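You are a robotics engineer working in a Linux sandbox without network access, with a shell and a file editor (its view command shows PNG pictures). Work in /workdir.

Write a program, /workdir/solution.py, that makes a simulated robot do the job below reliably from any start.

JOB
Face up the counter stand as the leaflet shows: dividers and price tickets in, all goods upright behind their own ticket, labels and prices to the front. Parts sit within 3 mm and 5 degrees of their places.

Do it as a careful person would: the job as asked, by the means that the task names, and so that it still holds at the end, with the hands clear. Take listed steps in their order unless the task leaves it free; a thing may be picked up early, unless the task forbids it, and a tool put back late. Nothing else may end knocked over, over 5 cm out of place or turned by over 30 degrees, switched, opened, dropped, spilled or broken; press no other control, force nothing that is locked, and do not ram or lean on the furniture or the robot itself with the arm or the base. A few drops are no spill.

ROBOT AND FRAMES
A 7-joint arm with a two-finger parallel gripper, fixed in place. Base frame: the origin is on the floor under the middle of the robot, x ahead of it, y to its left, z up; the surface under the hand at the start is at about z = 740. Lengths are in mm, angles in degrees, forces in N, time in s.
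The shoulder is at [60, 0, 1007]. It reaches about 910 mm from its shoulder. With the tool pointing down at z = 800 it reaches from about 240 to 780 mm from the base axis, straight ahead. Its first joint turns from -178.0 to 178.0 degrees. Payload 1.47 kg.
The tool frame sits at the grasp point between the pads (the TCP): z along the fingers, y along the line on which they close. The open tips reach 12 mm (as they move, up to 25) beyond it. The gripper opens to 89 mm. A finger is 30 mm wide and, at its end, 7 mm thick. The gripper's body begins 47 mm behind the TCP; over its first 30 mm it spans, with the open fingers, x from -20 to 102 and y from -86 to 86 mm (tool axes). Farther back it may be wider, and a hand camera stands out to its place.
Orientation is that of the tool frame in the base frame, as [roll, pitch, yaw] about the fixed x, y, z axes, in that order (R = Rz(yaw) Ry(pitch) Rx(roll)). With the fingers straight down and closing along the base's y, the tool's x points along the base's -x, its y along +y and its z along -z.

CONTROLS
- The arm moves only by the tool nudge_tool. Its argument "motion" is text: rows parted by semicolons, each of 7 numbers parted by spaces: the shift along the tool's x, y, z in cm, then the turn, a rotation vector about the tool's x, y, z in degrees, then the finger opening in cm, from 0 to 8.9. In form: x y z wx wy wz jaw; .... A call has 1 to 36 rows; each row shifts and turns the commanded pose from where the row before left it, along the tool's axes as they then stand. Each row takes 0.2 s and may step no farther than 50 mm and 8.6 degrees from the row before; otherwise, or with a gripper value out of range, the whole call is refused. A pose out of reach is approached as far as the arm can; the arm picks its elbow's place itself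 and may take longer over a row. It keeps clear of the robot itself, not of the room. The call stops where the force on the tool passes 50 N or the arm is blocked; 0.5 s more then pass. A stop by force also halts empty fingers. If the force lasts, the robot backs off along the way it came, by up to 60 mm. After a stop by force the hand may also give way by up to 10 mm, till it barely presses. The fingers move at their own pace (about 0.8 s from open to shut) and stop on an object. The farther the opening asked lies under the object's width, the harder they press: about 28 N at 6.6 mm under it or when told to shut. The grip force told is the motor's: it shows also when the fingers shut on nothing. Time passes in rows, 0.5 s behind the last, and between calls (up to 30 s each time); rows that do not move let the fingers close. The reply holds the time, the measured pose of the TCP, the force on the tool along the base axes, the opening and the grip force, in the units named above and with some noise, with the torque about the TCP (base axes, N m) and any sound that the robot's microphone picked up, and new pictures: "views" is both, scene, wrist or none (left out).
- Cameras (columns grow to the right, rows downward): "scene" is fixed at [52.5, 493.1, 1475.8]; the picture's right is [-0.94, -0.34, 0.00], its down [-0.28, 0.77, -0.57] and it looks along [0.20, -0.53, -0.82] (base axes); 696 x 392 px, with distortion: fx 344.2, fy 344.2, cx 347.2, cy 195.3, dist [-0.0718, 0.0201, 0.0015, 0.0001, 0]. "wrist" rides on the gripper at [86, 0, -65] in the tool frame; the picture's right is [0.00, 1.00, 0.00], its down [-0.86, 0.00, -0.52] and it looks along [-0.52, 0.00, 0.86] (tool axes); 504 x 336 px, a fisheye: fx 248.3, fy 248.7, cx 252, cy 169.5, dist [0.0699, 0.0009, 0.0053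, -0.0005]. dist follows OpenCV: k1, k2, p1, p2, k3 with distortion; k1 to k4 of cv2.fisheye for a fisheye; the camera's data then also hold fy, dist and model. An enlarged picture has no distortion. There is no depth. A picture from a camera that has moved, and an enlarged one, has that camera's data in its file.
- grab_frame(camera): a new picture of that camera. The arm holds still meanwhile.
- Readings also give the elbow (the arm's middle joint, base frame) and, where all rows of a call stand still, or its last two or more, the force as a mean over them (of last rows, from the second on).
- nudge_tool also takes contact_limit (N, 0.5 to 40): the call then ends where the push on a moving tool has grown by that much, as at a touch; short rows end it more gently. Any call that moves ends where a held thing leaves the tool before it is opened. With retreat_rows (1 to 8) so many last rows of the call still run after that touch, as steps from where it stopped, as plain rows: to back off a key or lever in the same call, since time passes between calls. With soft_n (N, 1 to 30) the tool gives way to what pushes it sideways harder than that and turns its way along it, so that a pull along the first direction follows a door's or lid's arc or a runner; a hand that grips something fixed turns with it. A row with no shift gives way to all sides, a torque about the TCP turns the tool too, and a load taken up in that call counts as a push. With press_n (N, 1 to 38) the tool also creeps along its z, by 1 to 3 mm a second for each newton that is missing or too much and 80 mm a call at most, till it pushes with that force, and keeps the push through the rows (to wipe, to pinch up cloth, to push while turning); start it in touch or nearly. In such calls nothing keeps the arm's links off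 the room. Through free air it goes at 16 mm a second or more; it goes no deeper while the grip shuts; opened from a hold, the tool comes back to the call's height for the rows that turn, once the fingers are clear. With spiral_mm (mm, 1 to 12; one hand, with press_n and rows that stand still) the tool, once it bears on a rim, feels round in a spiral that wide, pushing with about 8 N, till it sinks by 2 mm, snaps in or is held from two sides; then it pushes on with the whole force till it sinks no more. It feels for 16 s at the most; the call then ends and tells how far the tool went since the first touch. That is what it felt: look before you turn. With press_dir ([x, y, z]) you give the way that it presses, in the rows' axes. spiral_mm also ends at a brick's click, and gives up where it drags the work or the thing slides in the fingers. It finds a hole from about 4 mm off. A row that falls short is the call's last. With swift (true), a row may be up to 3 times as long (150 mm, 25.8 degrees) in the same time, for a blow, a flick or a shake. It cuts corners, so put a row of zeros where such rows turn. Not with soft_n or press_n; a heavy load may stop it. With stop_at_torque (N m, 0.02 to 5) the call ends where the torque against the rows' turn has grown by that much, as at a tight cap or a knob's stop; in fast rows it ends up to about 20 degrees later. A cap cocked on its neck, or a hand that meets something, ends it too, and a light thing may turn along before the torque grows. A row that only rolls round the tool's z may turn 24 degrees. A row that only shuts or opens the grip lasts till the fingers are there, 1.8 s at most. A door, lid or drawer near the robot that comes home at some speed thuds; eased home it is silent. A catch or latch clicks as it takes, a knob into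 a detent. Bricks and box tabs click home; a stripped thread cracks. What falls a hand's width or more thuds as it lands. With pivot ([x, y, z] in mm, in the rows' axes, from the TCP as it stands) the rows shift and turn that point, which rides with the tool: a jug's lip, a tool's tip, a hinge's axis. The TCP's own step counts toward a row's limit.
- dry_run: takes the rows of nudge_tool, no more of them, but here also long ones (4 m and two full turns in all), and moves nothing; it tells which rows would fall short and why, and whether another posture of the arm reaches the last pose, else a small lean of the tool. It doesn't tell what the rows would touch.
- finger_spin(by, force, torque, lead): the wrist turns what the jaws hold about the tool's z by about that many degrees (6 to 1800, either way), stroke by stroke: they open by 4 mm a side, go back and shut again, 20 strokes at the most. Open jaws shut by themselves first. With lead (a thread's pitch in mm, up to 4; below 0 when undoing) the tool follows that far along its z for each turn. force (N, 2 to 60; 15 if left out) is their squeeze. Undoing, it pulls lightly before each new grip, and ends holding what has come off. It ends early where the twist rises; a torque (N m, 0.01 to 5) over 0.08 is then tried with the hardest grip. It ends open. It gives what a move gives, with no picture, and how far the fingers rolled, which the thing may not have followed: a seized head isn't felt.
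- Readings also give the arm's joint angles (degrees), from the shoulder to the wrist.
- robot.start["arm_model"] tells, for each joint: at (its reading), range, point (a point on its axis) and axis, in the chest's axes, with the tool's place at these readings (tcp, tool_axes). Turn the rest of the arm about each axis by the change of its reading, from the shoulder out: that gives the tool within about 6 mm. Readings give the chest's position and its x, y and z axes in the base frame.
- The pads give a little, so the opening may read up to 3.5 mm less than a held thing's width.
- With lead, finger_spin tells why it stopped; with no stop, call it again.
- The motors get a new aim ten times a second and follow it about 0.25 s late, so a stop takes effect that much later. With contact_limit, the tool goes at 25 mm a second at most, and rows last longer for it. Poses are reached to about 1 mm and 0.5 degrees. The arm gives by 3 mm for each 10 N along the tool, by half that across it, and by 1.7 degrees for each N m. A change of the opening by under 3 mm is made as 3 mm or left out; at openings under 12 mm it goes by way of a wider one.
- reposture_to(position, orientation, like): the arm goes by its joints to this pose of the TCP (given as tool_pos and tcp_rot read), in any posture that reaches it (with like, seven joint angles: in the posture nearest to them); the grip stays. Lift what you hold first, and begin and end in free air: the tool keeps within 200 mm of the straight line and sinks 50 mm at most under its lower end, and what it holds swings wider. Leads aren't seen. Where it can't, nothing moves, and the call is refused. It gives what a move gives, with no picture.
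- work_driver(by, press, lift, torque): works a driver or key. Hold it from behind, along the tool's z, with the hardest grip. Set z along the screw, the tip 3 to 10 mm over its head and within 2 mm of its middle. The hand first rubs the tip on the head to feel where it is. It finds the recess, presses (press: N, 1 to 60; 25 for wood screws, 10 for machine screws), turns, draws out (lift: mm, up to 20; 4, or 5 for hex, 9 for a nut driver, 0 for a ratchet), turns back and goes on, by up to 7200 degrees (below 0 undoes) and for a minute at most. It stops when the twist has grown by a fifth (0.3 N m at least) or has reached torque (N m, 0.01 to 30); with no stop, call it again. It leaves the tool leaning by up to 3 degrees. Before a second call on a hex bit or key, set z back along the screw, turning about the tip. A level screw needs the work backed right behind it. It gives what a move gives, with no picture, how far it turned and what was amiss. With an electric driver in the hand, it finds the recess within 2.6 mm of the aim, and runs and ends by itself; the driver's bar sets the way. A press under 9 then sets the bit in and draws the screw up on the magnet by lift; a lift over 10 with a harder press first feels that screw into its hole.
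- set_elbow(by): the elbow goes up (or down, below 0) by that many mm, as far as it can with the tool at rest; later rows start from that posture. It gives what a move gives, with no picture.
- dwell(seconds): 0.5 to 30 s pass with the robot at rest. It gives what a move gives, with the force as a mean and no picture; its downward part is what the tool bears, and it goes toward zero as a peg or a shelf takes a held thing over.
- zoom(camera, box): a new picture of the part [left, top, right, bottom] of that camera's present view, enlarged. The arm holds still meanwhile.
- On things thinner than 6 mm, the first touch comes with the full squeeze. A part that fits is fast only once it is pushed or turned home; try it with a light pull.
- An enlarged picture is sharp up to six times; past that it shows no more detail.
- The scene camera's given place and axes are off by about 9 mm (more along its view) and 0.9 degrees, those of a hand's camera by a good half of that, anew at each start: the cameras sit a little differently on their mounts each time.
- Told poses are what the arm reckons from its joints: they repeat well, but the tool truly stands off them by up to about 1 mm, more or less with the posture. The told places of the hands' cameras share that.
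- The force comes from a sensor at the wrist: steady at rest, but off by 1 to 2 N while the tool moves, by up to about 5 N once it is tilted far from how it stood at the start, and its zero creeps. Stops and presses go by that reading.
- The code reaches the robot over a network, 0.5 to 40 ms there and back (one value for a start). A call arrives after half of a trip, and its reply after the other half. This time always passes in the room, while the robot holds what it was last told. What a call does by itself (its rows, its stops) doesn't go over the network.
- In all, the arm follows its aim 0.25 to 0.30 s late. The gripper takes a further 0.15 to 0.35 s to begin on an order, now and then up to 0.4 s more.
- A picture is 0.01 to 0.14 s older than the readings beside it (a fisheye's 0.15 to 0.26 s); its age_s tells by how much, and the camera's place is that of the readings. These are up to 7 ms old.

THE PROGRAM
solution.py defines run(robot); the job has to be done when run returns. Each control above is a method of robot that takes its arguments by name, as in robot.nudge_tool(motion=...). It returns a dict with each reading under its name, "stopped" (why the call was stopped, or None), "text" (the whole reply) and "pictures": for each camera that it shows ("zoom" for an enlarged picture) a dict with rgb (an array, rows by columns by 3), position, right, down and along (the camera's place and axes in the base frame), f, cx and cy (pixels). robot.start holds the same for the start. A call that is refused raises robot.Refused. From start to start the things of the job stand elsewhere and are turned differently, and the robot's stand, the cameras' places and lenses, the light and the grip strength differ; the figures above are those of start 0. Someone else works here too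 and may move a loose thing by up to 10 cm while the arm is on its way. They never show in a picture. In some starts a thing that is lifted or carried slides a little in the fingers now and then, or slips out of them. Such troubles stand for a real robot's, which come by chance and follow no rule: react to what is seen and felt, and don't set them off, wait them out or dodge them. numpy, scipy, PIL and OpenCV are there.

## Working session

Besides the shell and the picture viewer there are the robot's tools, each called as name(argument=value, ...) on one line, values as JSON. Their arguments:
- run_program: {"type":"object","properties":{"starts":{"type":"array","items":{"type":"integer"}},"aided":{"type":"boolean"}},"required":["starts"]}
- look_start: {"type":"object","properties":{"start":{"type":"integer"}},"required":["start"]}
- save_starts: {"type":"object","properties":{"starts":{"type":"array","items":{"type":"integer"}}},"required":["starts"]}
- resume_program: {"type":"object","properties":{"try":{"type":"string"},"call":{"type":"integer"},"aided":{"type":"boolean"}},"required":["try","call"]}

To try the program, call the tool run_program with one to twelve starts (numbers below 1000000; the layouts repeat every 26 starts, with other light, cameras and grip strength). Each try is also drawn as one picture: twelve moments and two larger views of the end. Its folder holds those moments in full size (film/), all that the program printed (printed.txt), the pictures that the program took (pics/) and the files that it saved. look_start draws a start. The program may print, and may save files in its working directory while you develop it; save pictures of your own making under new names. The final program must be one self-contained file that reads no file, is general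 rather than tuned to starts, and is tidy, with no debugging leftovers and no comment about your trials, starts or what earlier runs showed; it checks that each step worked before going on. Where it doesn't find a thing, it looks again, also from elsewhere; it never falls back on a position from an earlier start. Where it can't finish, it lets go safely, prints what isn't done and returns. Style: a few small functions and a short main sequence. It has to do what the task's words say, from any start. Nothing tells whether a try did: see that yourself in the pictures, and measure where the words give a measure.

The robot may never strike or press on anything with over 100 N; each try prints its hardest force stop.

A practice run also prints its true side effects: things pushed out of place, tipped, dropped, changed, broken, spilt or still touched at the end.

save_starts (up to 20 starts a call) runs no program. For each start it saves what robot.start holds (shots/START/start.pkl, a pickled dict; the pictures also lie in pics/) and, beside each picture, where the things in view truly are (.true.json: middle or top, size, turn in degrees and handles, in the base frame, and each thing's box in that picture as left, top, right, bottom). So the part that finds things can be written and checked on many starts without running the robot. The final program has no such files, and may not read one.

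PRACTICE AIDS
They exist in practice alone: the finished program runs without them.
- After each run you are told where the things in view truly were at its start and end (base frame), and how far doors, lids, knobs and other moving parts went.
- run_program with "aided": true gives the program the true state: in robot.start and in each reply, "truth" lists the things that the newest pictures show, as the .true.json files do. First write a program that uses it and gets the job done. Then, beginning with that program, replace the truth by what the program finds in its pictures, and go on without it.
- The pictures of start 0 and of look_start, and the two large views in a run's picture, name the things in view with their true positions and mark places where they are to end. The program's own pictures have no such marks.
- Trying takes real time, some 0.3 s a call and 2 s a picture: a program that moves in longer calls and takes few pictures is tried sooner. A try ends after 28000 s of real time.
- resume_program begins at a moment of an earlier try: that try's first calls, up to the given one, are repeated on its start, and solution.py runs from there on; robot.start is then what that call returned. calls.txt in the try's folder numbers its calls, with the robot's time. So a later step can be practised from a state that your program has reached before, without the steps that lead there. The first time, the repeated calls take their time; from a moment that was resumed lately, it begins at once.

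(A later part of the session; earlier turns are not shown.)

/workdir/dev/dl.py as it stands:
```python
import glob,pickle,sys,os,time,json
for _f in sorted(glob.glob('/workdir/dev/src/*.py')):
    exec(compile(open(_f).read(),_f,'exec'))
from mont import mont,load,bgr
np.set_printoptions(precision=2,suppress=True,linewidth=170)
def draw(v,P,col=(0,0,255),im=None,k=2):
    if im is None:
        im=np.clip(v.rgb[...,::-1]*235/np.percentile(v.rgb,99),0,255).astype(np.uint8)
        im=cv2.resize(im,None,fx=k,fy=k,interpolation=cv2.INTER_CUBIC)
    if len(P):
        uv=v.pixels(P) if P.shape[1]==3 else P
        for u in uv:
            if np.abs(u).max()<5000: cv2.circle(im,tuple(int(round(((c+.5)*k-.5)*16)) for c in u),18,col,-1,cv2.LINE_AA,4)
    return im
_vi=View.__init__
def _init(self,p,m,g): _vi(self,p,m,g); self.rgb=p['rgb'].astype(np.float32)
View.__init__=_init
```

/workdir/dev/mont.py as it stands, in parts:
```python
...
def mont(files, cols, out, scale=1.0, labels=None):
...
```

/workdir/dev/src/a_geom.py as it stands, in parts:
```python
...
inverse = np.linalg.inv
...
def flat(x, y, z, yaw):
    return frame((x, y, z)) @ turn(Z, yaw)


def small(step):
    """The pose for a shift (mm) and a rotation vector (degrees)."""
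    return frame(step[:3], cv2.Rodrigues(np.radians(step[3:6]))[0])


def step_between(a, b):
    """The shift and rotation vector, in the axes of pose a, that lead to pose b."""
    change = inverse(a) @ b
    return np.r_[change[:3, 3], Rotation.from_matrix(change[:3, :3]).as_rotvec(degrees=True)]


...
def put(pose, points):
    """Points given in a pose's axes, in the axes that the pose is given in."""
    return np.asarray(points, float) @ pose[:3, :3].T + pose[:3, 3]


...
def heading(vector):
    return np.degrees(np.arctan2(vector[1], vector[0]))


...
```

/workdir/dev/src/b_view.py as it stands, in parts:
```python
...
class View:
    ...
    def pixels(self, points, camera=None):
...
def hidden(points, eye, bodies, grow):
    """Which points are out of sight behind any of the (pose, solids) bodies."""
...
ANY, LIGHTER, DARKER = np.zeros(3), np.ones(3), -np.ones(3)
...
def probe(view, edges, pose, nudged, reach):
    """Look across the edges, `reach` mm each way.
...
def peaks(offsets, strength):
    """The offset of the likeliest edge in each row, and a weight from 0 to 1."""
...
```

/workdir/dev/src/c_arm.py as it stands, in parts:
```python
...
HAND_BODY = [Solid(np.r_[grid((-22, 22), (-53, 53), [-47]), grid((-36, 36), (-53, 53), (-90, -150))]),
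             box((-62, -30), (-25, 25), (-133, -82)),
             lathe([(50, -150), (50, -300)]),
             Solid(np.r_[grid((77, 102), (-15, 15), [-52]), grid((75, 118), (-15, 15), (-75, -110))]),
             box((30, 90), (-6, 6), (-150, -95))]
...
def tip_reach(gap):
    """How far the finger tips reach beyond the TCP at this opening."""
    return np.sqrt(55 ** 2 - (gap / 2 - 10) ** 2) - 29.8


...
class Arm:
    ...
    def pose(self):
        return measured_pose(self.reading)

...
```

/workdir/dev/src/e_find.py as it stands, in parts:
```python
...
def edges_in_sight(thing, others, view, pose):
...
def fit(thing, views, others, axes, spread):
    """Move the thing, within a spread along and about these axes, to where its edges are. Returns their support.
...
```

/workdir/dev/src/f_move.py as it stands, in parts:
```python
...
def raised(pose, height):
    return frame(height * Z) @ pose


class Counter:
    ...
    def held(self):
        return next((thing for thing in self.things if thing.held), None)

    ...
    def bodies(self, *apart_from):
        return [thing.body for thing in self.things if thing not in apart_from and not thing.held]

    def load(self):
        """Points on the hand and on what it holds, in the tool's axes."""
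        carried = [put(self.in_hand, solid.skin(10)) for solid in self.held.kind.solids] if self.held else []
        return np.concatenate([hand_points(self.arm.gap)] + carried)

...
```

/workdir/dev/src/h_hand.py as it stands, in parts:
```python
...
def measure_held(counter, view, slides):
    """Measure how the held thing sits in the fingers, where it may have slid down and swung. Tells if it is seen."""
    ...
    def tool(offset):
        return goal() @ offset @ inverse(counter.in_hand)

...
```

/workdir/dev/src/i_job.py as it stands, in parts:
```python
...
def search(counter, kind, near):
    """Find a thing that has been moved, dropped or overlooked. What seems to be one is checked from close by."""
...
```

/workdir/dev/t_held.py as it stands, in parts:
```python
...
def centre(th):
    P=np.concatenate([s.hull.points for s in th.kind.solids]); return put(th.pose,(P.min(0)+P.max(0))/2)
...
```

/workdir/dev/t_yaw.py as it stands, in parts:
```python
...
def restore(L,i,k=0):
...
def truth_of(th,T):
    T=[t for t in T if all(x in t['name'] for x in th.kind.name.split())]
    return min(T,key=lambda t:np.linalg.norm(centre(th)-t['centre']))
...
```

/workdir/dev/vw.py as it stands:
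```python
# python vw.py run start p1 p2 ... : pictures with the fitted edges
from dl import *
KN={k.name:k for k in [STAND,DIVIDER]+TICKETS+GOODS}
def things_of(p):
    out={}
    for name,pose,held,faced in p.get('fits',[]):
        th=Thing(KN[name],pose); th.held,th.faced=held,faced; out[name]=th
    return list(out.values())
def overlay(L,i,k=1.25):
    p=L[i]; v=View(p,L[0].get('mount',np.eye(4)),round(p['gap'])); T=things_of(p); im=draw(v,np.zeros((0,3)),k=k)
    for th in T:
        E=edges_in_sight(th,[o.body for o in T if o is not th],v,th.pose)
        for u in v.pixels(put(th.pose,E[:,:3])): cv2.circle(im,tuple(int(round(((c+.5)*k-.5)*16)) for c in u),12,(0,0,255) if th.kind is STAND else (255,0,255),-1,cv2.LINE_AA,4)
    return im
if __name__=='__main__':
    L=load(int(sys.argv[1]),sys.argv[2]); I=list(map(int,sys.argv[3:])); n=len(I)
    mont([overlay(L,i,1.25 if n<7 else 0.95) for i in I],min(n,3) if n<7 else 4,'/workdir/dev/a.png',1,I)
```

View /workdir/dev/a.png

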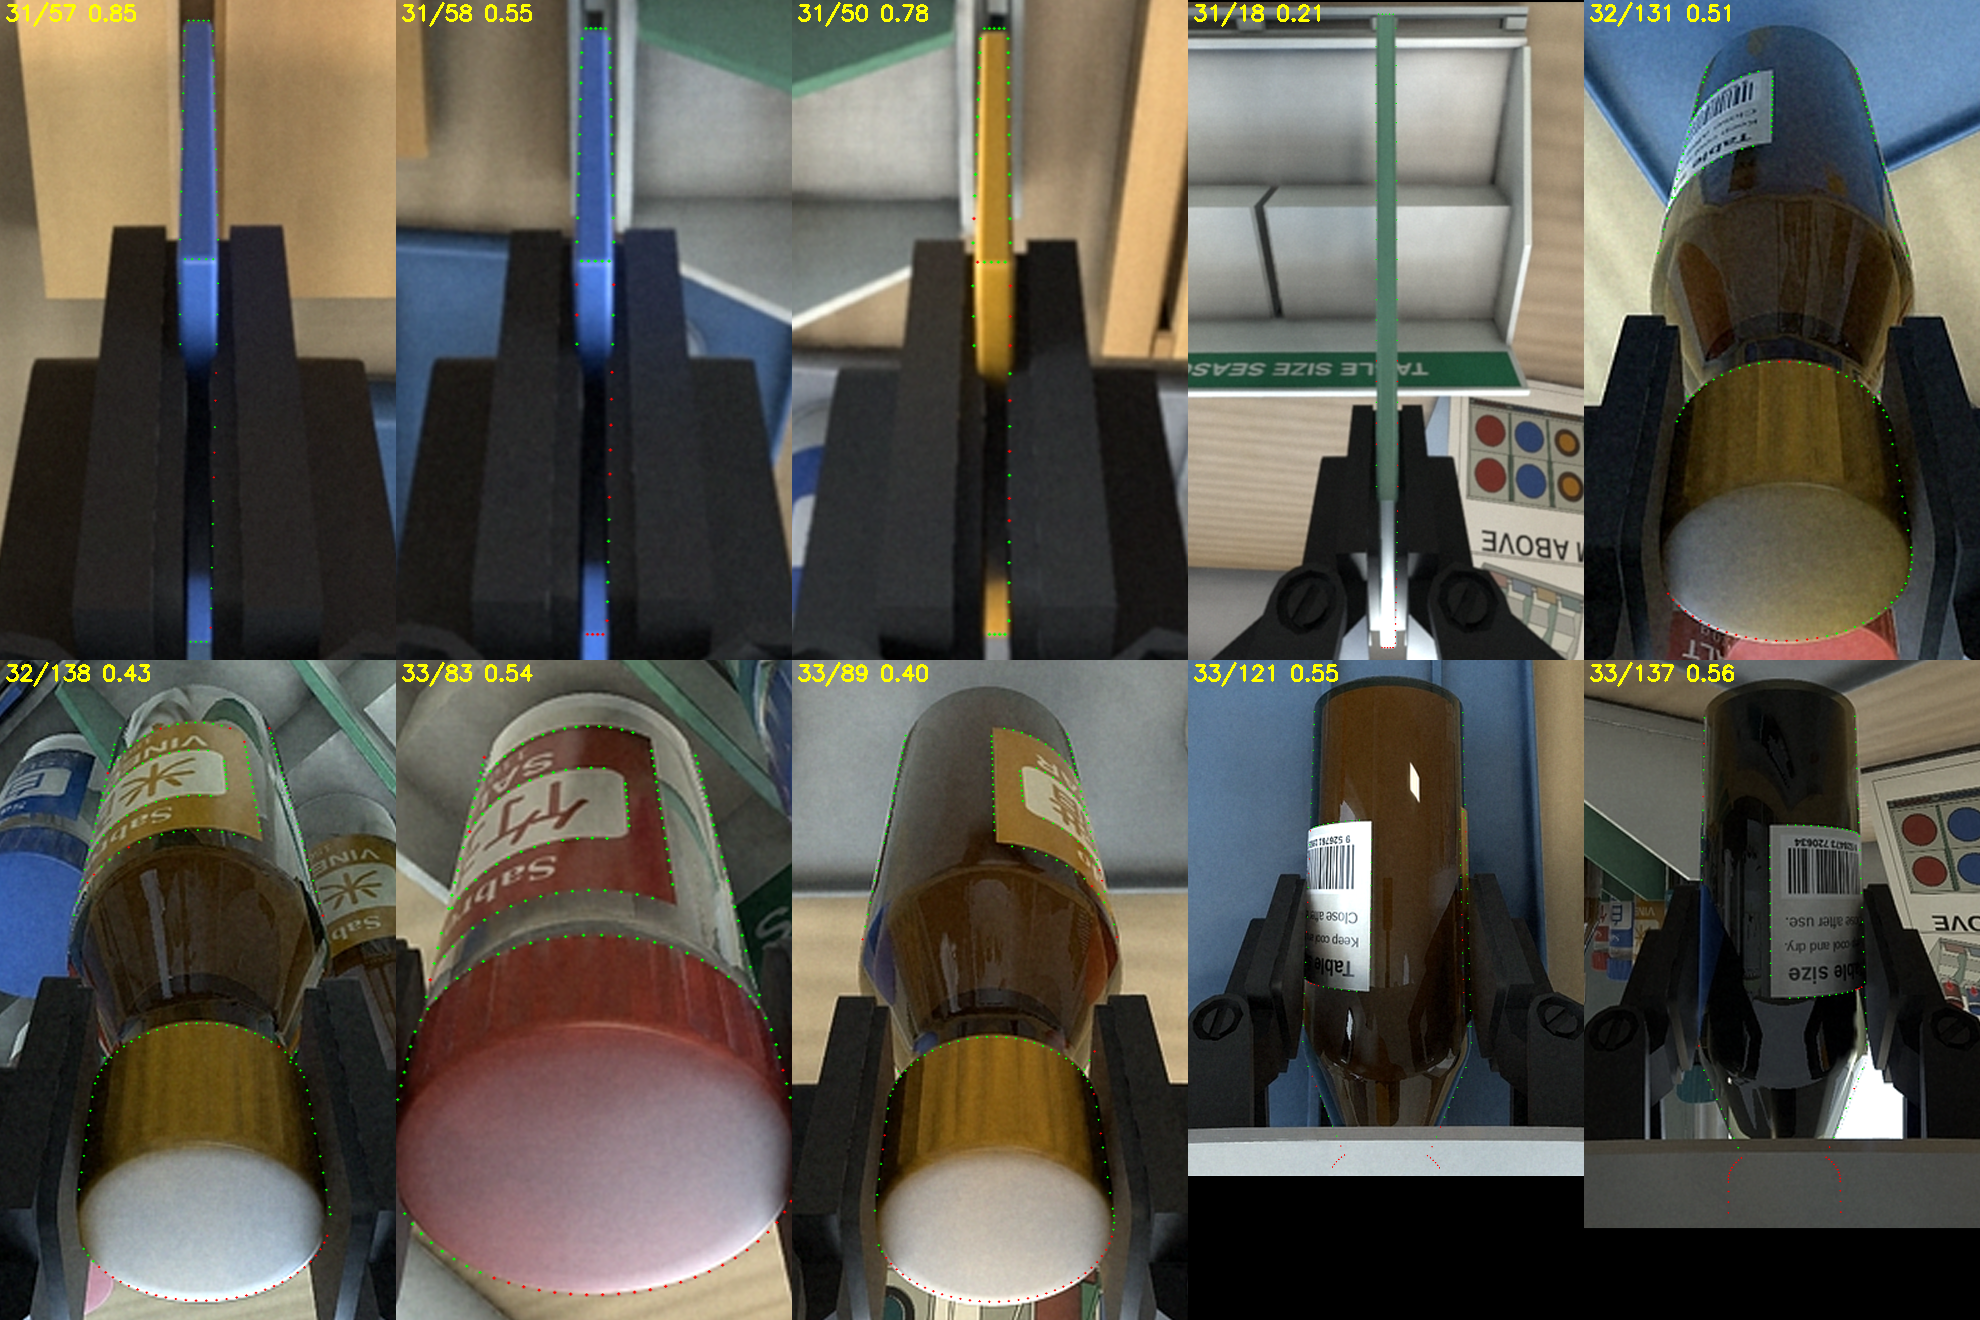

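```bash
cd /workdir/dev; cat t_hv.py t_held2.py t_rob.py t_yaw.py sm.py; ls /workdir/runs | tail -20
```

```text
# in-hand pictures with the edges of the prior pose: green found, red not.  args: run start p ...
from t_yaw import *
ims=[]; lab=[]; cache={}
for run,start,i in eval(sys.argv[1]):
    L=cache.get((run,start)) or cache.setdefault((run,start),load(run,start))
    k=[s['name'] for s in L[i]['calls']].index('measure_held'); c,name,(view,*rest),kw=restore(L,i,k); th=c.held; th.pose=c.arm.pose@c.in_hand
    axes=flat(*put(c.arm.pose,(tip_reach(view.gap)-9)*Z),heading(c.arm.pose[:3,1])-90); start_=inverse(axes)@th.pose
    st,sup=align(functools.partial(edges_in_sight,th,c.bodies()),[view],lambda s:[axes@small(s)@start_],(1,1,3,1,2,2),0); th.pose=axes@small(st)@start_
    E=edges_in_sight(th,c.bodies(),view,th.pose); off,s,sh=probe(view,E,th.pose,np.array([th.pose]),0.8); miss,w=peaks(off,s); ok=(w>.25)&(abs(miss)<off[:,-1]*.6)
    im=draw(view,put(th.pose,E[ok,:3]),(0,255,0),k=3); draw(view,put(th.pose,E[~ok,:3]),(0,0,255),im,k=3)
    uv=view.pixels(np.concatenate([put(th.pose,x.hull.points) for x in th.kind.solids])).clip(0)*3; m=((uv.min(0)+uv.max(0))/2); h=np.ptp(uv,axis=0).max()/2+30
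    im=cv2.warpAffine(im,np.array([[1,0,h*0.6-m[0]],[0,1,h-m[1]]])*(330/h),(396,660),flags=cv2.INTER_CUBIC); ims.append(im); lab.append(f'{start}/{i} {sup:.2f}')
mont(ims,min(len(ims),5),'a.png',1,lab)
from t_yaw import *
for run,start in eval(sys.argv[1]):
    L=load(run,start); n=0
    for i in range(len(L)):
        for k,s in enumerate(L[i].get('calls',[])):
            if s['name']=='measure_held':
                c,name,args,kw=restore(L,i,k); th=c.held; S=[]
                f=fit; g=measure_held.__globals__
                def fit2(*a): r=f(*a); S.append(round(float(r),2)); return r
                g['fit']=fit2; ok=measure_held(c,*args,**kw); g['fit']=f
                t=truth_of(th,L[i]['truth']); e=centre(th)-t['centre']; n+=1
                if not ok or len(S)>1 or np.linalg.norm(e)>2.6: print(run,start,i,th.kind.name,ok,S,vs(th,L[i]['truth']))
    print(n)
# robustness of measure(): perturbed starts on logged pictures
from t_yaw import *
g=measure.__globals__
def collect(runs):
    D=[]
    for run,start in runs:
        L=load(run,start)
        for i in range(len(L)):
            for k,s in enumerate(L[i].get('calls',[])):
                if s['name']=='measure':
                    c,name,(th,view,reach),kw=restore(L,i,k); t=truth_of(th,L[i]['truth'])
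                    if np.linalg.norm(centre(th)-t['centre'])<12: D.append((start,i,c,th,view,reach,t))
                    break
    return D
def test(D,n=3,show=True):
    rng=np.random.default_rng(1); bad=0; S=[]; t0=time.time()
    for start,i,c,th,view,reach,t in D:
        p0=th.pose.copy(); out=''; flag=False; f0=th.faced
        if reach==8: th.faced=False
        for _ in range(n):
            r=(3 if reach==8 else 1.2)*(0.3 if th.place and isinstance(th.kind,Plate) else 1)
            th.pose=p0; d=(t['centre']-centre(th))*(1,1,0) if not (th.place and isinstance(th.kind,Plate)) else np.zeros(3)
            th.pose=frame(d+np.r_[rng.uniform(-r,r,2),0])@frame(th.middle)@turn(Z,rng.uniform(-r,r)*0.7)@frame(-th.middle)@p0
            s=measure_resting(th,[view],c.bodies(th),reach); e=np.linalg.norm((centre(th)-t['centre'])[:2]); S.append((s,e))
            out+=f' {s:.2f}/{e:.1f}'; b=s<0.5 or e>2.4; flag|=b; bad+=b
        th.pose=p0; th.faced=f0
        if flag and show: print(start,i,th.kind.name,reach,bool(th.place),out)
    S=np.array(S); print('bad',bad,'of',len(S),'support pct',np.percentile(S[:,0],(5,20,50)).round(2).tolist(),'err',np.percentile(S[:,1],(50,90,98)).round(2).tolist(),f'{time.time()-t0:.0f}s')
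def false_support(D):
    rng=np.random.default_rng(2); S=[]
    for start,i,c,th,view,reach,t in D:
        p0=th.pose.copy(); f0=th.faced; th.faced=False
        th.pose=frame(rng.uniform(18,30)*toward(rng.uniform(0,360)))@p0
        S.append(measure_resting(th,[view],c.bodies(th),reach)); th.pose=p0; th.faced=f0
    print('false: over 0.5',(np.array(S)>0.5).sum(),'of',len(S),np.percentile(S,(50,90,98)).round(2).tolist())
if __name__=='__main__':
    D=collect(eval(sys.argv[1])); test(D); false_support(D)
from t_held import *
def restore(L,i,k=0):
    s=L[i]['calls'][k]; M=L[0]['mount']
    class C(Counter):
        def __init__(s): pass
    c=C(); c.things=[]; c.in_hand=s['in_hand']; c.spots=[]
    class A: pass
    c.arm=A(); c.arm.pose=s['tool']
    V=lambda n:View(L[n],M,round(L[n]['gap']))
    for name,pose,faced,held,pl,vs_ in s['things']:
        t=Thing(KN[name],pose.copy()); t.faced,t.held,t.place=faced,held,PLACES[pl] if pl is not None else None; t.vn=vs_; c.things.append(t)
    c.stand=c.things[0]
    args=[c.things[a[1]] if isinstance(a,tuple) and a[0]=='thing' else V(a[1]) if isinstance(a,tuple) and a[0]=='view' else a for a in s['args']]
    return c,s['name'],args,s['kw']
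def truth_of(th,T):
    T=[t for t in T if all(x in t['name'] for x in th.kind.name.split())]
    return min(T,key=lambda t:np.linalg.norm(centre(th)-t['centre']))
def unwrap(th,v):
    a,z=np.meshgrid(np.arange(-180,180,0.5)-90,np.arange(100,10,-0.25)); P=(th.kind.radius*toward(a)+z[...,None]*Z)
    W=put(th.pose,P); ok=(unit(v.eye-W)*(toward(a)@th.pose[:3,:3].T)).sum(-1)>0.1
    im=sample(v.rgb,v.pixels(W))*ok[...,None]
    return np.clip(im[...,::-1]*235/np.percentile(v.rgb,99),0,255).astype(np.uint8)
if __name__=='__main__':
    L=load(24,30); ims=[]; lab=[]
    for i in range(len(L)):
        if 'calls' in L[i] and L[i]['calls'][0]['name']=='measure':
            c,name,args,kw=restore(L,i); th=args[0]
            if isinstance(th.kind,Good) and th.place and len(ims)<9:
                t=truth_of(th,L[i]['truth']); f=[x for x in L[i]['fits'] if x[0]==th.kind.name][-1][1]
                th.pose=flat(*f[:3,3],t['yaw']); ims.append(unwrap(th,args[1])); lab.append(i)
    mont(ims,3,'/workdir/dev/a.png',0.85,lab)
# summary of a run's logs
import sys,glob,re
for f in sorted(glob.glob(f'/workdir/runs/{int(sys.argv[1]):03d}_*/log.txt')):
    print('==',f.split('/')[-2]); L=open(f).read().split('\n'); end=next((i for i,l in enumerate(L) if 'LOOK_OVER' in l),None)
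    for l in L:
        if re.search(r'!!|STOP|SOUND|SEARCH|PUT_BACK|LOOK_OVER|SITS.*False|held False|EVAL',l): print(re.sub(r'; the commanded.*|the held thing ','',re.sub(r' +',' ',l))[:140])
017_start27
018_start27
019_start27
020_start27
021_start27
022_start27
023_start27
023_start30
024_start27
024_start30
024_start31
025_start30
026_start30
028_start30
029_start27
029_start30
030_start30
030_start31
030_start32
030_start33
```

```bash
cd /workdir/dev; cat t_held.py | head -40; cat ed.py; cat t_slide.py; python t_slide.py 029 030 2>&1 | tail -40
```

```text
from vw import *
np.set_printoptions(precision=1,suppress=True,linewidth=200)
def centre(th):
    P=np.concatenate([s.hull.points for s in th.kind.solids]); return put(th.pose,(P.min(0)+P.max(0))/2)
def vs(th,T):
    T=[t for t in T if all(x in t['name'] for x in th.kind.name.split())]
    t=min(T,key=lambda t:np.linalg.norm(centre(th)-t['centre'])); yaw=t['yaw']-90*('ticket' in th.kind.name)
    d=(centre(th)-t['centre'])@turn(Z,yaw)[:3,:3]
    return f"{str(d):18s} {np.degrees(np.arccos(min(1,th.pose[2,2]))):.1f}/{t['tilt']}"
if __name__=='__main__':
  L=load(21,27); M=L[0]['mount']
  for i in (16,17,18,21,22,23,26,27,28,31,32,33,37,38,39,43,44,45,49,50,51):
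    p=L[i]; v=View(p,M,round(p['gap'])); T=things_of(p); st=[t.body for t in T if t.kind is STAND]; h=[t for t in T if t.held][0]
    G=grip_at((0,18,61),-90 if i<43 else 90,0,4,0).pose if i<49 else grip_at((0,0,23),90,0,3,0).pose
    out=f'{i} old {vs(h,p["truth"])}'
    for sp,z0 in (((1,1,7,1,4.5,.5),3),((2,1,7,1,4.5,.5),3)):
        th=Thing(h.kind,frame(-z0*Z)@v.tool@inverse(G)); th.held=True; pads=frame(-z0*Z)@v.tool@frame(15*Z)
        sup=fit(th,[v],st,pads,sp)
        out+=f' | {sup:.2f} {vs(th,p["truth"])}'
    print(out)
def sub(p,a,b):
    p='/workdir/dev/'+p; s=open(p).read(); assert a in s,(p,a); open(p,'w').write(s.replace(a,b))
def between(p,a,b,new):
    p='/workdir/dev/'+p; s=open(p).read(); i=s.index(a); j=s.index(b,i) if b else len(s); open(p,'w').write(s[:i]+new+s[j:])
# true slides in the fingers, from logs
import sys,re,glob
import numpy as np
for f in sorted(sum([glob.glob(f'/workdir/runs/{r}*/log.txt') for r in sys.argv[1:]],[])):
    out=[]; name=''; seq=[]
    def flush():
        if seq and (max(x for x in seq if not isinstance(x,str))>2.2 or any(isinstance(x,str) for x in seq)): out.append(f'{name}:'+','.join(x if isinstance(x,str) else f'{x:.0f}' for x in seq))
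    n=0
    for l in open(f):
        if 'PLAN' in l: flush(); name=' '.join(l.split('PLAN')[1].split()[:-7])[:14]; seq=[]; n+=1
        m=re.search(r'held (\w+).*slid \[(.*?)\] err \[(.*?)\]',l)
        if m: s=list(map(float,m[2].split())); e=list(map(float,m[3].split())); seq.append(np.hypot(s[0],s[2])*np.sign(s[2])+(e[2] if 'stage' not in name else 0))
        if 'left the tool' in l and 'STOP' in l: seq.append('DROP-'+l.split('STOP')[1].split()[0][:3])
    flush(); print(f.split('/')[-2],n,' | '.join(out))
029_start27 18 :-2,DROP-nud | :-1,0,16,19 | back:-0,1,3,4
029_start30 3 :1,17,DROP-rep | :1,1,6,6
030_start30 17 back salt jar:1,1,6,6 | front soy sauc:1,1,3,4
030_start31 6 divider 2:1,0,4,4 | sugar ticket:-0,0,-1,-4,-2,-2,-2,-0,3,3
030_start32 19 
030_start33 17 divider 2:0,-1,6,6 | vinegar ticket:1,6,6,6 | back soy sauce:-0,-0,2,2 | front salt jar:1,0,2,2 | front vinegar :0,0,6,6
```

```bash
cd /workdir/dev; cat > t_held3.py <<'E'
# measure_held under simulated slides: error of the middle against the truth
from t_yaw import *
def collect(runs):
    D=[]
    for run,start in runs:
        L=load(run,start)
        for i in range(len(L)):
            for k,s in enumerate(L[i].get('calls',[])):
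                if s['name']=='measure_held' and s['args'][-1] is not False:
                    c,name,args,kw=restore(L,i,k); th=c.held; th.pose=c.arm.pose@c.in_hand; t=truth_of(th,L[i]['truth'])
                    D.append((f'{start}/{i}',c,args[0],t,np.linalg.norm(centre(th)-t['centre'])))
    return D
def test(D,f,show=False):
    rng=np.random.default_rng(0); res={}; t0=time.time()
    for lab,c,view,t,e0 in D:
        th=c.held; h0=c.in_hand; tool=c.arm.pose
        for d in (0,4,9,17) if e0<2.5 else (0,):
            axes=flat(*put(tool,(tip_reach(view.gap)-9)*Z),heading(tool[:3,1])-90)
            c.in_hand=inverse(tool)@axes@small(np.r_[rng.uniform(-.1,.1)*d,0,d,0,rng.uniform(-.3,.3)*d,0])@inverse(axes)@tool@h0
            ok=f(c,view,True); e=np.linalg.norm(centre(th)-t['centre']); key=(type(th.kind).__name__[0]+('t' if 'ticket' in th.kind.name else ''),d if e0<2.5 else 'real')
            res.setdefault(key,[]).append(e)
            if show and e>3: print(lab,th.kind.name,d,ok,round(e0,1),round(e,1),centre(th)-t['centre'])
        c.in_hand=h0
    print(' | '.join(f'{k[0]}{k[1]}: {(np.array(v)>3).sum()}/{len(v)} {np.median(v):.1f}' for k,v in sorted(res.items(),key=str)),f'{time.time()-t0:.0f}s')
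RUNS=[(29,27),(29,30),(30,30),(30,31),(30,32),(30,33)]
if __name__=='__main__':
    D=collect(RUNS); test(D,measure_held,len(sys.argv)>1)
E
cat vw.py | head -30; time python t_held3.py
```

```text
# python vw.py run start p1 p2 ... : pictures with the fitted edges
from dl import *
KN={k.name:k for k in [STAND,DIVIDER]+TICKETS+GOODS}
def things_of(p):
    out={}
    for name,pose,held,faced in p.get('fits',[]):
        th=Thing(KN[name],pose); th.held,th.faced=held,faced; out[name]=th
    return list(out.values())
def overlay(L,i,k=1.25):
    p=L[i]; v=View(p,L[0].get('mount',np.eye(4)),round(p['gap'])); T=things_of(p); im=draw(v,np.zeros((0,3)),k=k)
    for th in T:
        E=edges_in_sight(th,[o.body for o in T if o is not th],v,th.pose)
        for u in v.pixels(put(th.pose,E[:,:3])): cv2.circle(im,tuple(int(round(((c+.5)*k-.5)*16)) for c in u),12,(0,0,255) if th.kind is STAND else (255,0,255),-1,cv2.LINE_AA,4)
    return im
if __name__=='__main__':
    L=load(int(sys.argv[1]),sys.argv[2]); I=list(map(int,sys.argv[3:])); n=len(I)
    mont([overlay(L,i,1.25 if n<7 else 0.95) for i in I],min(n,3) if n<7 else 4,'/workdir/dev/a.png',1,I)
Greal: 0/6 1.6 | G0: 0/120 1.1 | G17: 18/120 1.2 | G4: 10/120 1.1 | G9: 11/120 1.1 | Preal: 0/6 1.2 | P0: 3/46 1.1 | P17: 28/46 6.5 | P4: 6/46 1.3 | P9: 9/46 1.2 | Ptreal: 7/8 9.4 | Pt0: 1/57 1.0 | Pt17: 30/57 3.2 | Pt4: 3/57 1.2 | Pt9: 7/57 1.1 67s
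real	1m14.777s
user	2m19.468s
sys	0m1.654s
```

```bash
cd /workdir/dev; cat > t_held4.py <<'E'
from t_held3 import *
g=measure_held.__globals__
OPT=dict(any=False,body=False)
_in=g['in_sight']; _ol=g['outline']
def in_sight2(view,points,thing,pose,others):
    r=_in(view,points,thing,pose,others)
    return r&~hidden(put(pose,points),view.eye,[(view.tool,HAND_BODY[:1])],0) if OPT['body'] else r
g['in_sight']=in_sight2
def outline2(solid,eye,change,creases=True): return _ol(solid,eye,ANY if OPT['any'] else change,creases)
g['outline']=outline2
def mh(counter,view,slides,bonus=0.1,drops=(0,4,9,14,19),enough=0.75):
    thing, tool = counter.held, counter.arm.pose
    rolls = 4 if isinstance(thing.kind, Good) else 0.5
    tries=[]
    for drop in drops:
        axes = flat(*put(tool, (tip_reach(view.gap) - 9) * Z), heading(tool[:3, 1]) - 90)
        thing.pose = raised(tool @ counter.in_hand,-drop)
        s=fit(thing,[view],counter.bodies(),axes,(1+drop/10,1,3,1,3+drop/4,rolls))
        tries.append((s-bonus*(drop>0)-0.002*drop,thing.pose))
        if tries[0][0]>enough: break
    s,pose=max(tries,key=lambda p:p[0])
    thing.pose=pose if s>0.4 else tool@counter.in_hand
    counter.in_hand=inverse(tool)@thing.pose
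    return s>0.4
if __name__=='__main__':
    D=collect(RUNS)
    for o in eval(sys.argv[1]):
        OPT.update(any=o[0],body=o[1]); print(o); test(D,lambda c,v,s:mh(c,v,s,*o[2:]),len(sys.argv)>2)
E
export OMP_NUM_THREADS=1 OPENBLAS_NUM_THREADS=1; (python t_held4.py "[(0,1),(0,0)]" > o1.txt &  python t_held4.py "[(1,1)]" > o2.txt; wait); cat o1.txt o2.txt
```

```text
(0, 1)
Greal: 0/6 1.6 | G0: 1/120 1.1 | G17: 10/120 1.2 | G4: 2/120 1.0 | G9: 7/120 1.2 | Preal: 0/6 1.4 | P0: 2/46 1.1 | P17: 10/46 1.2 | P4: 8/46 1.2 | P9: 12/46 1.4 | Ptreal: 7/8 10.0 | Pt0: 1/57 1.0 | Pt17: 15/57 1.5 | Pt4: 6/57 1.1 | Pt9: 14/57 1.3 163s
(0, 0)
Greal: 0/6 1.6 | G0: 1/120 1.1 | G17: 10/120 1.2 | G4: 2/120 1.0 | G9: 10/120 1.2 | Preal: 0/6 1.4 | P0: 2/46 1.1 | P17: 10/46 1.2 | P4: 8/46 1.2 | P9: 12/46 1.4 | Ptreal: 7/8 10.0 | Pt0: 1/57 1.0 | Pt17: 15/57 1.5 | Pt4: 6/57 1.1 | Pt9: 14/57 1.3 160s
(1, 1)
Greal: 0/6 1.5 | G0: 0/120 1.0 | G17: 10/120 1.1 | G4: 0/120 1.0 | G9: 5/120 1.1 | Preal: 2/6 1.4 | P0: 0/46 1.1 | P17: 20/46 2.2 | P4: 17/46 1.8 | P9: 22/46 2.5 | Ptreal: 7/8 11.1 | Pt0: 2/57 1.1 | Pt17: 31/57 3.8 | Pt4: 9/57 1.4 | Pt9: 33/57 5.1 145s
```

```bash
cd /workdir/dev; cat > t_held5.py <<'E'
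from t_held4 import *
D=[d for d in collect(RUNS) if isinstance(d[1].held.kind,Plate) and d[4]<2.5]
OPT.update(any=False,body=True)
f=g['fit']; S=[]
import t_held4
def fit2(*a):
    r=f(*a); S.append(f'{r:.2f}/{np.linalg.norm(centre(a[0])-T[0]["centre"]):.0f}'); return r
t_held4.fit=fit2
T=[0]; rng=np.random.default_rng(0)
for lab,c,view,t,e0 in D:
    th=c.held; h0=c.in_hand; tool=c.arm.pose; T[0]=t
    for d in (0,6):
        axes=flat(*put(tool,(tip_reach(view.gap)-9)*Z),heading(tool[:3,1])-90)
        c.in_hand=inverse(tool)@axes@small(np.r_[rng.uniform(-.1,.1)*d,0,d,0,rng.uniform(-.3,.3)*d,0])@inverse(axes)@tool@h0
        S.clear(); mh(c,view,True); e=centre(th)-t['centre']
        if np.linalg.norm(e)>3: print(lab,th.kind.name,d,e@axes[:3,:3],' '.join(S))
E
export OMP_NUM_THREADS=1 OPENBLAS_NUM_THREADS=1; python t_held5.py
```

```text
27/36 divider 6 [  3.6  -0.8 -11.3] 0.67/2 0.82/1 0.82/4 0.85/7 0.90/12
27/44 soy sauce ticket 6 [-0.1  0.4  5.1] 0.86/5
27/45 soy sauce ticket 6 [-1.9  0.1  2.5] 0.76/3
27/46 soy sauce ticket 6 [ 0.1 -0.6  5.9] 0.91/6
27/52 vinegar ticket 6 [-0.6  0.3  6.5] 0.85/7
27/53 vinegar ticket 6 [-2.5  0.1  2.3] 0.83/3
27/54 vinegar ticket 6 [-0.4  0.1  8.5] 0.91/9
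27/61 sugar ticket 6 [ 0.1 -0.1  6.2] 0.67/6 0.71/1 0.74/1 0.68/7 0.54/13
27/62 sugar ticket 0 [ 0.9 -0.6 -8.8] 0.73/1 0.78/4 0.87/9 0.83/14 0.76/20
27/62 sugar ticket 6 [-1.8 -0.5  2.5] 0.80/3
27/70 salt ticket 6 [  4.1   0.3 -12.7] 0.69/4 0.83/2 0.86/4 0.81/9 0.91/13
27/72 salt ticket 6 [0.5 0.2 6.7] 0.82/7
27/74 salt ticket 6 [-0.7  0.1  5.5] 0.88/6
30/35 divider 6 [1.6 1.1 6.3] 0.71/7 0.70/7 0.45/2 0.49/7 0.51/12
30/42 soy sauce ticket 6 [-0.8  0.   3.5] 0.79/4
31/17 divider 6 [ 0.9 -0.2  4.7] 0.76/5
31/18 divider 6 [0.3 0.1 5.7] 0.61/6 0.21/2 0.24/3 0.25/8 0.28/13
31/19 divider 6 [1.5 0.2 5.7] 0.71/6 0.50/1 0.27/3 0.31/8 0.28/13
31/35 divider 0 [-0.3 -0.6  4.4] 0.69/4 0.40/3 0.41/8 0.43/13 0.48/16
31/35 divider 6 [-0.6 -0.6  4.5] 0.70/5 0.73/4 0.38/2 0.42/7 0.41/12
31/58 sugar ticket 6 [-0.3  0.6  8.5] 0.57/8 0.55/1 0.58/2 0.58/5 0.48/13
32/19 divider 0 [ 0.6 -0.7 -4.3] 0.58/2 0.78/4 0.53/10 0.56/15 0.50/19
32/19 divider 6 [ 1.5 -0.9  5.7] 0.85/6
32/25 divider 6 [ 2.  -0.7 -7.7] 0.44/5 0.81/1 0.84/1 0.87/8 0.88/14
33/27 divider 6 [  3.    0.8 -13. ] 0.59/5 0.73/0 0.77/1 0.55/8 0.82/13
33/34 divider 6 [-1.2 -0.5  3.6] 0.89/4
33/35 divider 6 [  5.    0.5 -11.2] 0.42/7 0.74/1 0.78/2 0.53/7 0.89/12
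```

```bash
cd /workdir; grep -h "held" runs/02[4-9]_*/log.txt runs/030*/log.txt | python -c "
import sys,re
import numpy as np
prev=None
for l in sys.stdin:
    m=re.search(r'slid \[(.*?)\] err \[(.*?)\] yaw (\S+) tilt (\S+)/(\S+)',l)
    if not m: continue
    s=np.array(list(map(float,m[1].split()))); e=np.array(list(map(float,m[2].split())))
    if np.hypot(s[0],s[2])>3 or abs(e[2])>3 or (3<=float(m[5])<40 and 'gap 3' not in l): print(re.sub(' +',' ',l.strip())[:170])
" | head -70
```

```text
145 #94 p26 held True 0.85 gap 4.0 slid [ 0.6 -0.5 5.4 0. -2.3 -0. ] err [ 0.5 0.2 -0.1] yaw -0.4 tilt 5.7/6
151 #97 p27 held True 0.96 gap 4.0 slid [ 0.6 -0.5 5.6 0.1 -2.2 -0.1] err [ 0.9 0.2 -0.2] yaw -0.3 tilt 2.9/3
197 #128 p34 held True 0.92 gap 4.0 slid [-0.9 0.2 0.3 -0.3 0.4 0.2] err [ 0.4 -0.9 -0.6] yaw -0.4 tilt 3.4/3
121 #78 p23 held True 0.85 gap 4.0 slid [ 1.1 -0.3 3.9 0.4 -1.2 -0.3] err [ 0.5 -0.7 0.5] yaw 0.3 tilt 4.2/4
127 #81 p24 held True 0.80 gap 4.0 slid [ 0.9 -0.5 4.3 0.2 -0.9 -0.3] err [ 0.6 -0.6 -0. ] yaw 0.3 tilt 2.4/3
179 #112 p31 held True 0.81 gap 4.0 slid [ 0.1 -0.5 -1.2 0.4 -0.3 -0.2] err [ 1.1 -0.6 0.2] yaw 0.5 tilt 3.3/3
185 #115 p32 held True 0.86 gap 4.0 slid [-0.2 -0.2 -0.5 0.5 0.1 -0.2] err [ 0.7 -0.9 -0.1] yaw -0.1 tilt 2.5/3
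230 #146 p39 held True 0.96 gap 4.0 slid [-0.6 -0.1 -0.8 -0.2 0.6 0.1] err [ 0.1 -0.4 -0.7] yaw 0.0 tilt 3.8/3
437 #288 p73 held True 0.95 gap 2.9 slid [-0.5 -0.4 4.6 0.2 -1.3 -0.5] err [ 1. 0.9 -0.3] yaw 0.6 tilt 0.9/0
801 #522 p132 held True 0.38 0.71 gap 29.9 slid [-0.1 -0.3 15.2 -0.3 -0.4 -0.7] err [ 0.6 0. -0.1] yaw 1.3 tilt 0.5/0
803 #524 p133 held True 0.85 gap 29.9 slid [ 0.2 -0.3 15.3 -0.3 0. 1.2] err [ 1. 0.1 -0.2] yaw -0.6 tilt 0.4/0
809 #527 p134 held True 0.79 gap 29.9 slid [ 0.3 -0.6 15.3 -0.5 -0.2 0.2] err [ 1.2 0.1 -0.5] yaw 0.2 tilt 0.7/0
150 #97 p27 held True 0.85 gap 3.9 slid [-1.1 0.4 2.9 -0.4 2.5 -0. ] err [ 0.8 1.6 -1. ] yaw 0.0 tilt 3.5/2
517 #335 p82 held True 0.36 0.81 gap 50.3 slid [-3.9 0. 2.4 0.2 -0.7 0.3] err [ 0.3 0.9 -1. ] yaw -0.6 tilt 0.8/1
523 #338 p83 held True 0.78 gap 50.3 slid [-3.7 -0.1 2.4 0.6 -1.2 1.3] err [-0.4 0. -1.2] yaw -1.1 tilt 0.7/0
125 #93 p21 held True 0.84 gap 4.0 slid [ 2.4 -0.8 9.3 0.1 -4.8 0.1] err [ 0.8 -0.2 6.1] yaw -0.3 tilt 8.5/9
131 #96 p22 held True 0.86 gap 4.0 slid [ 2. -0.6 7. -0. -4.2 -0.1] err [ 0.9 -0.5 11.3] yaw 0.5 tilt 2.2/4
190 #136 p29 held True 0.89 gap 4.0 slid [-0.5 -1.2 -0.2 -0.2 -0.2 -0.1] err [ 0.8 -0.2 -0.4] yaw -0.3 tilt 3.7/4
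197 #139 p30 held True 0.90 gap 4.0 slid [-0.7 -1.1 -0.3 -0.2 -0.2 -0.2] err [ 1.1 -1.2 -0.1] yaw -0.2 tilt 2.7/3
245 #174 p37 held True 0.79 gap 4.0 slid [-0.3 -0.2 -0. -0.6 0.6 0.2] err [-0.5 -0.3 -1.3] yaw -0.5 tilt 3.4/3
687 #469 p97 held True 0.79 gap 29.5 slid [ 0.3 -0.4 4.8 0. 0.3 4.6] err [ 1. 0.1 -1.5] yaw 0.1 tilt 0.0/0
693 #472 p98 held True 0.79 gap 29.5 slid [ 0.6 -0.5 4.8 -0.4 -0.1 4.2] err [ 0.2 -0.1 -0.7] yaw 0.2 tilt 0.6/0
99 #74 p18 held True 0.86 gap 4.0 slid [-0.2 -0.2 -0.4 0.3 -0. -0.2] err [ 0.3 -1.2 0.8] yaw 0.2 tilt 3.1/3
151 #108 p25 held True 0.66 gap 4.0 slid [-0.1 0.6 -1.3 0.7 0.1 0.2] err [-0.5 -1.6 18.6] yaw 0.1 tilt 0.5/0
374 #254 p59 held True 0.84 gap 4.0 slid [ 2.2 -0.2 5.4 0.2 -2.3 -0.3] err [ 1. -1.1 0.3] yaw 0.6 tilt 4.9/5
380 #257 p60 held True 0.85 gap 4.0 slid [ 1.3 -0. 5.9 0.1 -1.9 -0.3] err [ 0.3 0. -0.3] yaw -0.1 tilt 2.6/3
215 #154 p34 held True 0.93 gap 4.0 slid [ 0.8 0.2 -1.2 0. 0.2 -0.2] err [0.4 0.1 0.5] yaw 0.4 tilt 3.3/3
221 #157 p35 held True 0.71 gap 4.0 slid [ 1.8 0.3 -5.8 -0.2 -2.8 -0.2] err [ 1.1 -1.5 6.3] yaw -0.1 tilt 0.2/2
529 #377 p83 held True 0.88 gap 50.0 slid [-0.3 0.2 5.8 0.3 -0.1 1.3] err [0.2 0.1 0.4] yaw -1.0 tilt 0.5/0
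535 #380 p84 held True 0.80 gap 50.0 slid [-0.3 0.2 5.9 0.3 -0.1 1. ] err [ 0.6 -0.4 0.5] yaw -0.7 tilt 0.3/0
106 #76 p19 held True 0.52 0.77 gap 3.9 slid [ 1.4 0.5 -2.9 -0. -0.5 -0.1] err [-0.3 0.9 2.2] yaw 0.1 tilt 3.9/3
156 #111 p26 held True 0.77 gap 3.9 slid [-0.9 -1. 3.6 -0.3 1.7 -0.1] err [-0.2 0.4 -0.1] yaw 0.4 tilt 4.7/4
162 #114 p27 held True 0.66 gap 3.9 slid [-1.1 -0.8 4.6 -0.1 2. -0. ] err [-0.4 0.5 -0.5] yaw -0.1 tilt 3.4/3
213 #150 p35 held True 0.68 gap 3.9 slid [ 1.2 -0.6 -4.7 -0.4 -2.4 -0.2] err [-0.6 0.4 4.4] yaw 0.4 tilt 0.5/2
379 #265 p58 held True 0.49 0.49 0.68 gap 2.7 slid [ 5.5 0.3 -13.8 -0.1 4.3 0.2] err [-0.6 -8. 13.5] yaw 0.1 tilt 4.4/0
388 #268 p59 held True 0.68 gap 2.7 slid [ 7.8 -0.1 -8.2 -0.6 0.9 0.1] err [-0.1 -9.3 7.4] yaw -0.6 tilt 3.9/5
395 #273 p60 held True 0.68 gap 2.7 slid [ 5.9 0. -14.4 -0.1 4.2 0. ] err [ 0.3 -8.8 13.7] yaw 0.3 tilt 3.3/2
407 #279 p61 held True 0.59 0.70 gap 2.7 slid [ 3.8 -0. -11.6 0.1 5.9 -0.1] err [-0.1 -8.5 10.3] yaw 0.3 tilt 1.7/5
415 #282 p62 held True 0.63 gap 2.7 slid [ 2.7 0.2 -9.7 -0. 7.8 -0.2] err [-0. -7.9 8.3] yaw 0.3 tilt 1.9/7
422 #287 p63 held True 0.46 0.59 0.67 gap 2.7 slid [-1.1 -0.3 -5.5 -0.9 9.6 -0.3] err [ 0.6 -4.4 5.2] yaw 0.5 tilt 2.1/8
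430 #290 p64 held True 0.72 gap 2.7 slid [-1.6 -0.3 -1.4 -1. 12.8 -0.5] err [ 0.2 -4.7 5.5] yaw 0.4 tilt 3.4/9
435 #294 p65 held True 0.86 gap 2.7 slid [-1.8 -0.1 -1.2 -1.3 13.2 -0.4] err [-0.2 -4.4 5. ] yaw 0.1 tilt 0.7/13
94 #69 p18 held True 0.97 gap 4.0 slid [ 0. -0.1 -0.5 0.1 0.5 0.1] err [-0.1 -0.1 -0.2] yaw -0.2 tilt 3.6/3
100 #72 p19 held True 0.75 gap 4.0 slid [ 1. -0.6 -6.1 0.3 -1.5 0. ] err [-0.9 -1.2 5.1] yaw 0.4 tilt 0.6/2
144 #105 p26 held True 0.89 gap 4.0 slid [-0.7 -0.4 0.1 -0.2 0.2 -0. ] err [-0.6 -0.1 -0.4] yaw -0.5 tilt 3.4/3
197 #142 p34 held True 0.88 gap 4.0 slid [-0.6 -0.5 -0.4 -0.1 0.6 -0. ] err [-0.4 -0.4 -0.2] yaw -0.2 tilt 3.3/3
89 #69 p18 held True 0.91 gap 4.2 slid [-0.2 -0.2 -1.1 0. 1. -0. ] err [-0.5 0.2 0.2] yaw 0.3 tilt 3.5/3
140 #105 p26 held True 0.92 gap 4.2 slid [-0.2 0.3 6.7 -0.1 2.5 -0.2] err [-0.5 -0.3 -0.6] yaw -0.2 tilt 5.0/4
146 #108 p27 held True 0.76 gap 4.2 slid [-0.1 0. 6.3 -0. 1.2 -0.2] err [ 0.1 -0.5 0. ] yaw -0.4 tilt 1.5/2
191 #141 p34 held True 0.85 gap 4.2 slid [ 0.5 -0.1 -0.3 0.1 1. -0. ] err [-0.4 0.4 -0.2] yaw -0.5 tilt 3.6/3
292 #210 p49 held True 0.95 gap 2.7 slid [-0.4 0.6 5.7 -0. 0.8 -0.3] err [0.4 0.4 0.3] yaw -0.2 tilt 0.6/1
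299 #215 p50 held True 0.88 gap 2.7 slid [-0.7 0.3 5.6 0.1 0.7 -0.4] err [-0.3 0.5 0.5] yaw 0.6 tilt 0.2/0
306 #218 p51 held True 0.79 gap 2.7 slid [-0.7 0.5 5.6 -0.1 0. -0.5] err [0.4 0.5 0. ] yaw 0.7 tilt 0.7/0
759 #521 p115 held True 0.89 gap 50.5 slid [ 0.1 -0.1 3.1 -0.2 0.4 -0.7] err [ 0.3 -0.8 -0.8] yaw 1.3 tilt 0.3/0
869 #592 p129 held True 0.90 gap 29.6 slid [0.3 0. 5.3 0.2 0.1 3.7] err [-0.1 0.2 0.8] yaw -1.3 tilt 0.2/0
876 #595 p130 held True 0.73 gap 29.6 slid [ 0.5 0.1 5.4 0.2 -0.6 3.4] err [-0.5 0.2 1. ] yaw -0.9 tilt 0.7/1
```

```bash
cd /workdir/dev; cat > t_held6.py <<'E'
from t_held4 import *
want=eval(sys.argv[1])
D=[d for d in collect(RUNS) if isinstance(d[1].held.kind,Plate) and d[4]<2.5]
OPT.update(any=False,body=True); rng=np.random.default_rng(0); ims=[]; labs=[]
for lab,c,view,t,e0 in D:
    th=c.held; h0=c.in_hand; tool=c.arm.pose
    for d in (0,6):
        axes=flat(*put(tool,(tip_reach(view.gap)-9)*Z),heading(tool[:3,1])-90)
        c.in_hand=inverse(tool)@axes@small(np.r_[rng.uniform(-.1,.1)*d,0,d,0,rng.uniform(-.3,.3)*d,0])@inverse(axes)@tool@h0
        if (lab,d) not in want: continue
        mh(c,view,True); print(lab,d,step_between(axes,th.pose@inverse(tool@h0)@axes))
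        E=edges_in_sight(th,c.bodies(),view,th.pose); off,s,sh=probe(view,E,th.pose,np.array([th.pose]),0.8); miss,w=peaks(off,s); ok=(w>.25)&(abs(miss)<off[:,-1]*.6)
        im=draw(view,put(th.pose,E[ok,:3]),(0,255,0),k=3); draw(view,put(th.pose,E[~ok,:3]),(0,0,255),im,k=3)
        uv=view.pixels(np.concatenate([put(th.pose,x.hull.points) for x in th.kind.solids])).clip(0)*3; m=((uv.min(0)+uv.max(0))/2); h=np.ptp(uv,axis=0).max()/2+60
        im=cv2.warpAffine(im,np.array([[1,0,h*0.24-m[0]],[0,1,h-m[1]]])*(500/h),(240,1000),flags=cv2.INTER_CUBIC); ims.append(im); labs.append(f'{lab} {d}')
mont(ims,len(ims),'a.png',1,labs)
E
export OMP_NUM_THREADS=1 OPENBLAS_NUM_THREADS=1; python t_held6.py "[('27/46',6),('27/54',6),('27/62',0),('31/17',6),('32/19',6),('33/35',6),('27/36',6),('31/35',0)]"
```

```text
27/36 6 [  4.2  -0.5 -10.2   0.6   1.8   0.1]
27/46 6 [ 0.1 -0.1  5.3  0.1 -3.   0. ]
27/54 6 [ 0.3 -0.1  7.3 -0.4 -1.6  0.1]
27/62 0 [ 0.5 -0.1 -8.4 -0.  -2.9  0. ]
31/17 6 [-0.4 -0.4  5.9  0.2 -0.8  0.1]
31/35 0 [ 0.1 -0.2  3.1  0.2 -2.4 -0. ]
32/19 6 [-0.1 -0.6  6.2 -0.1 -2.5  0. ]
33/35 6 [  2.4   0.4 -12.9   0.4  -6.4   0.5]
```

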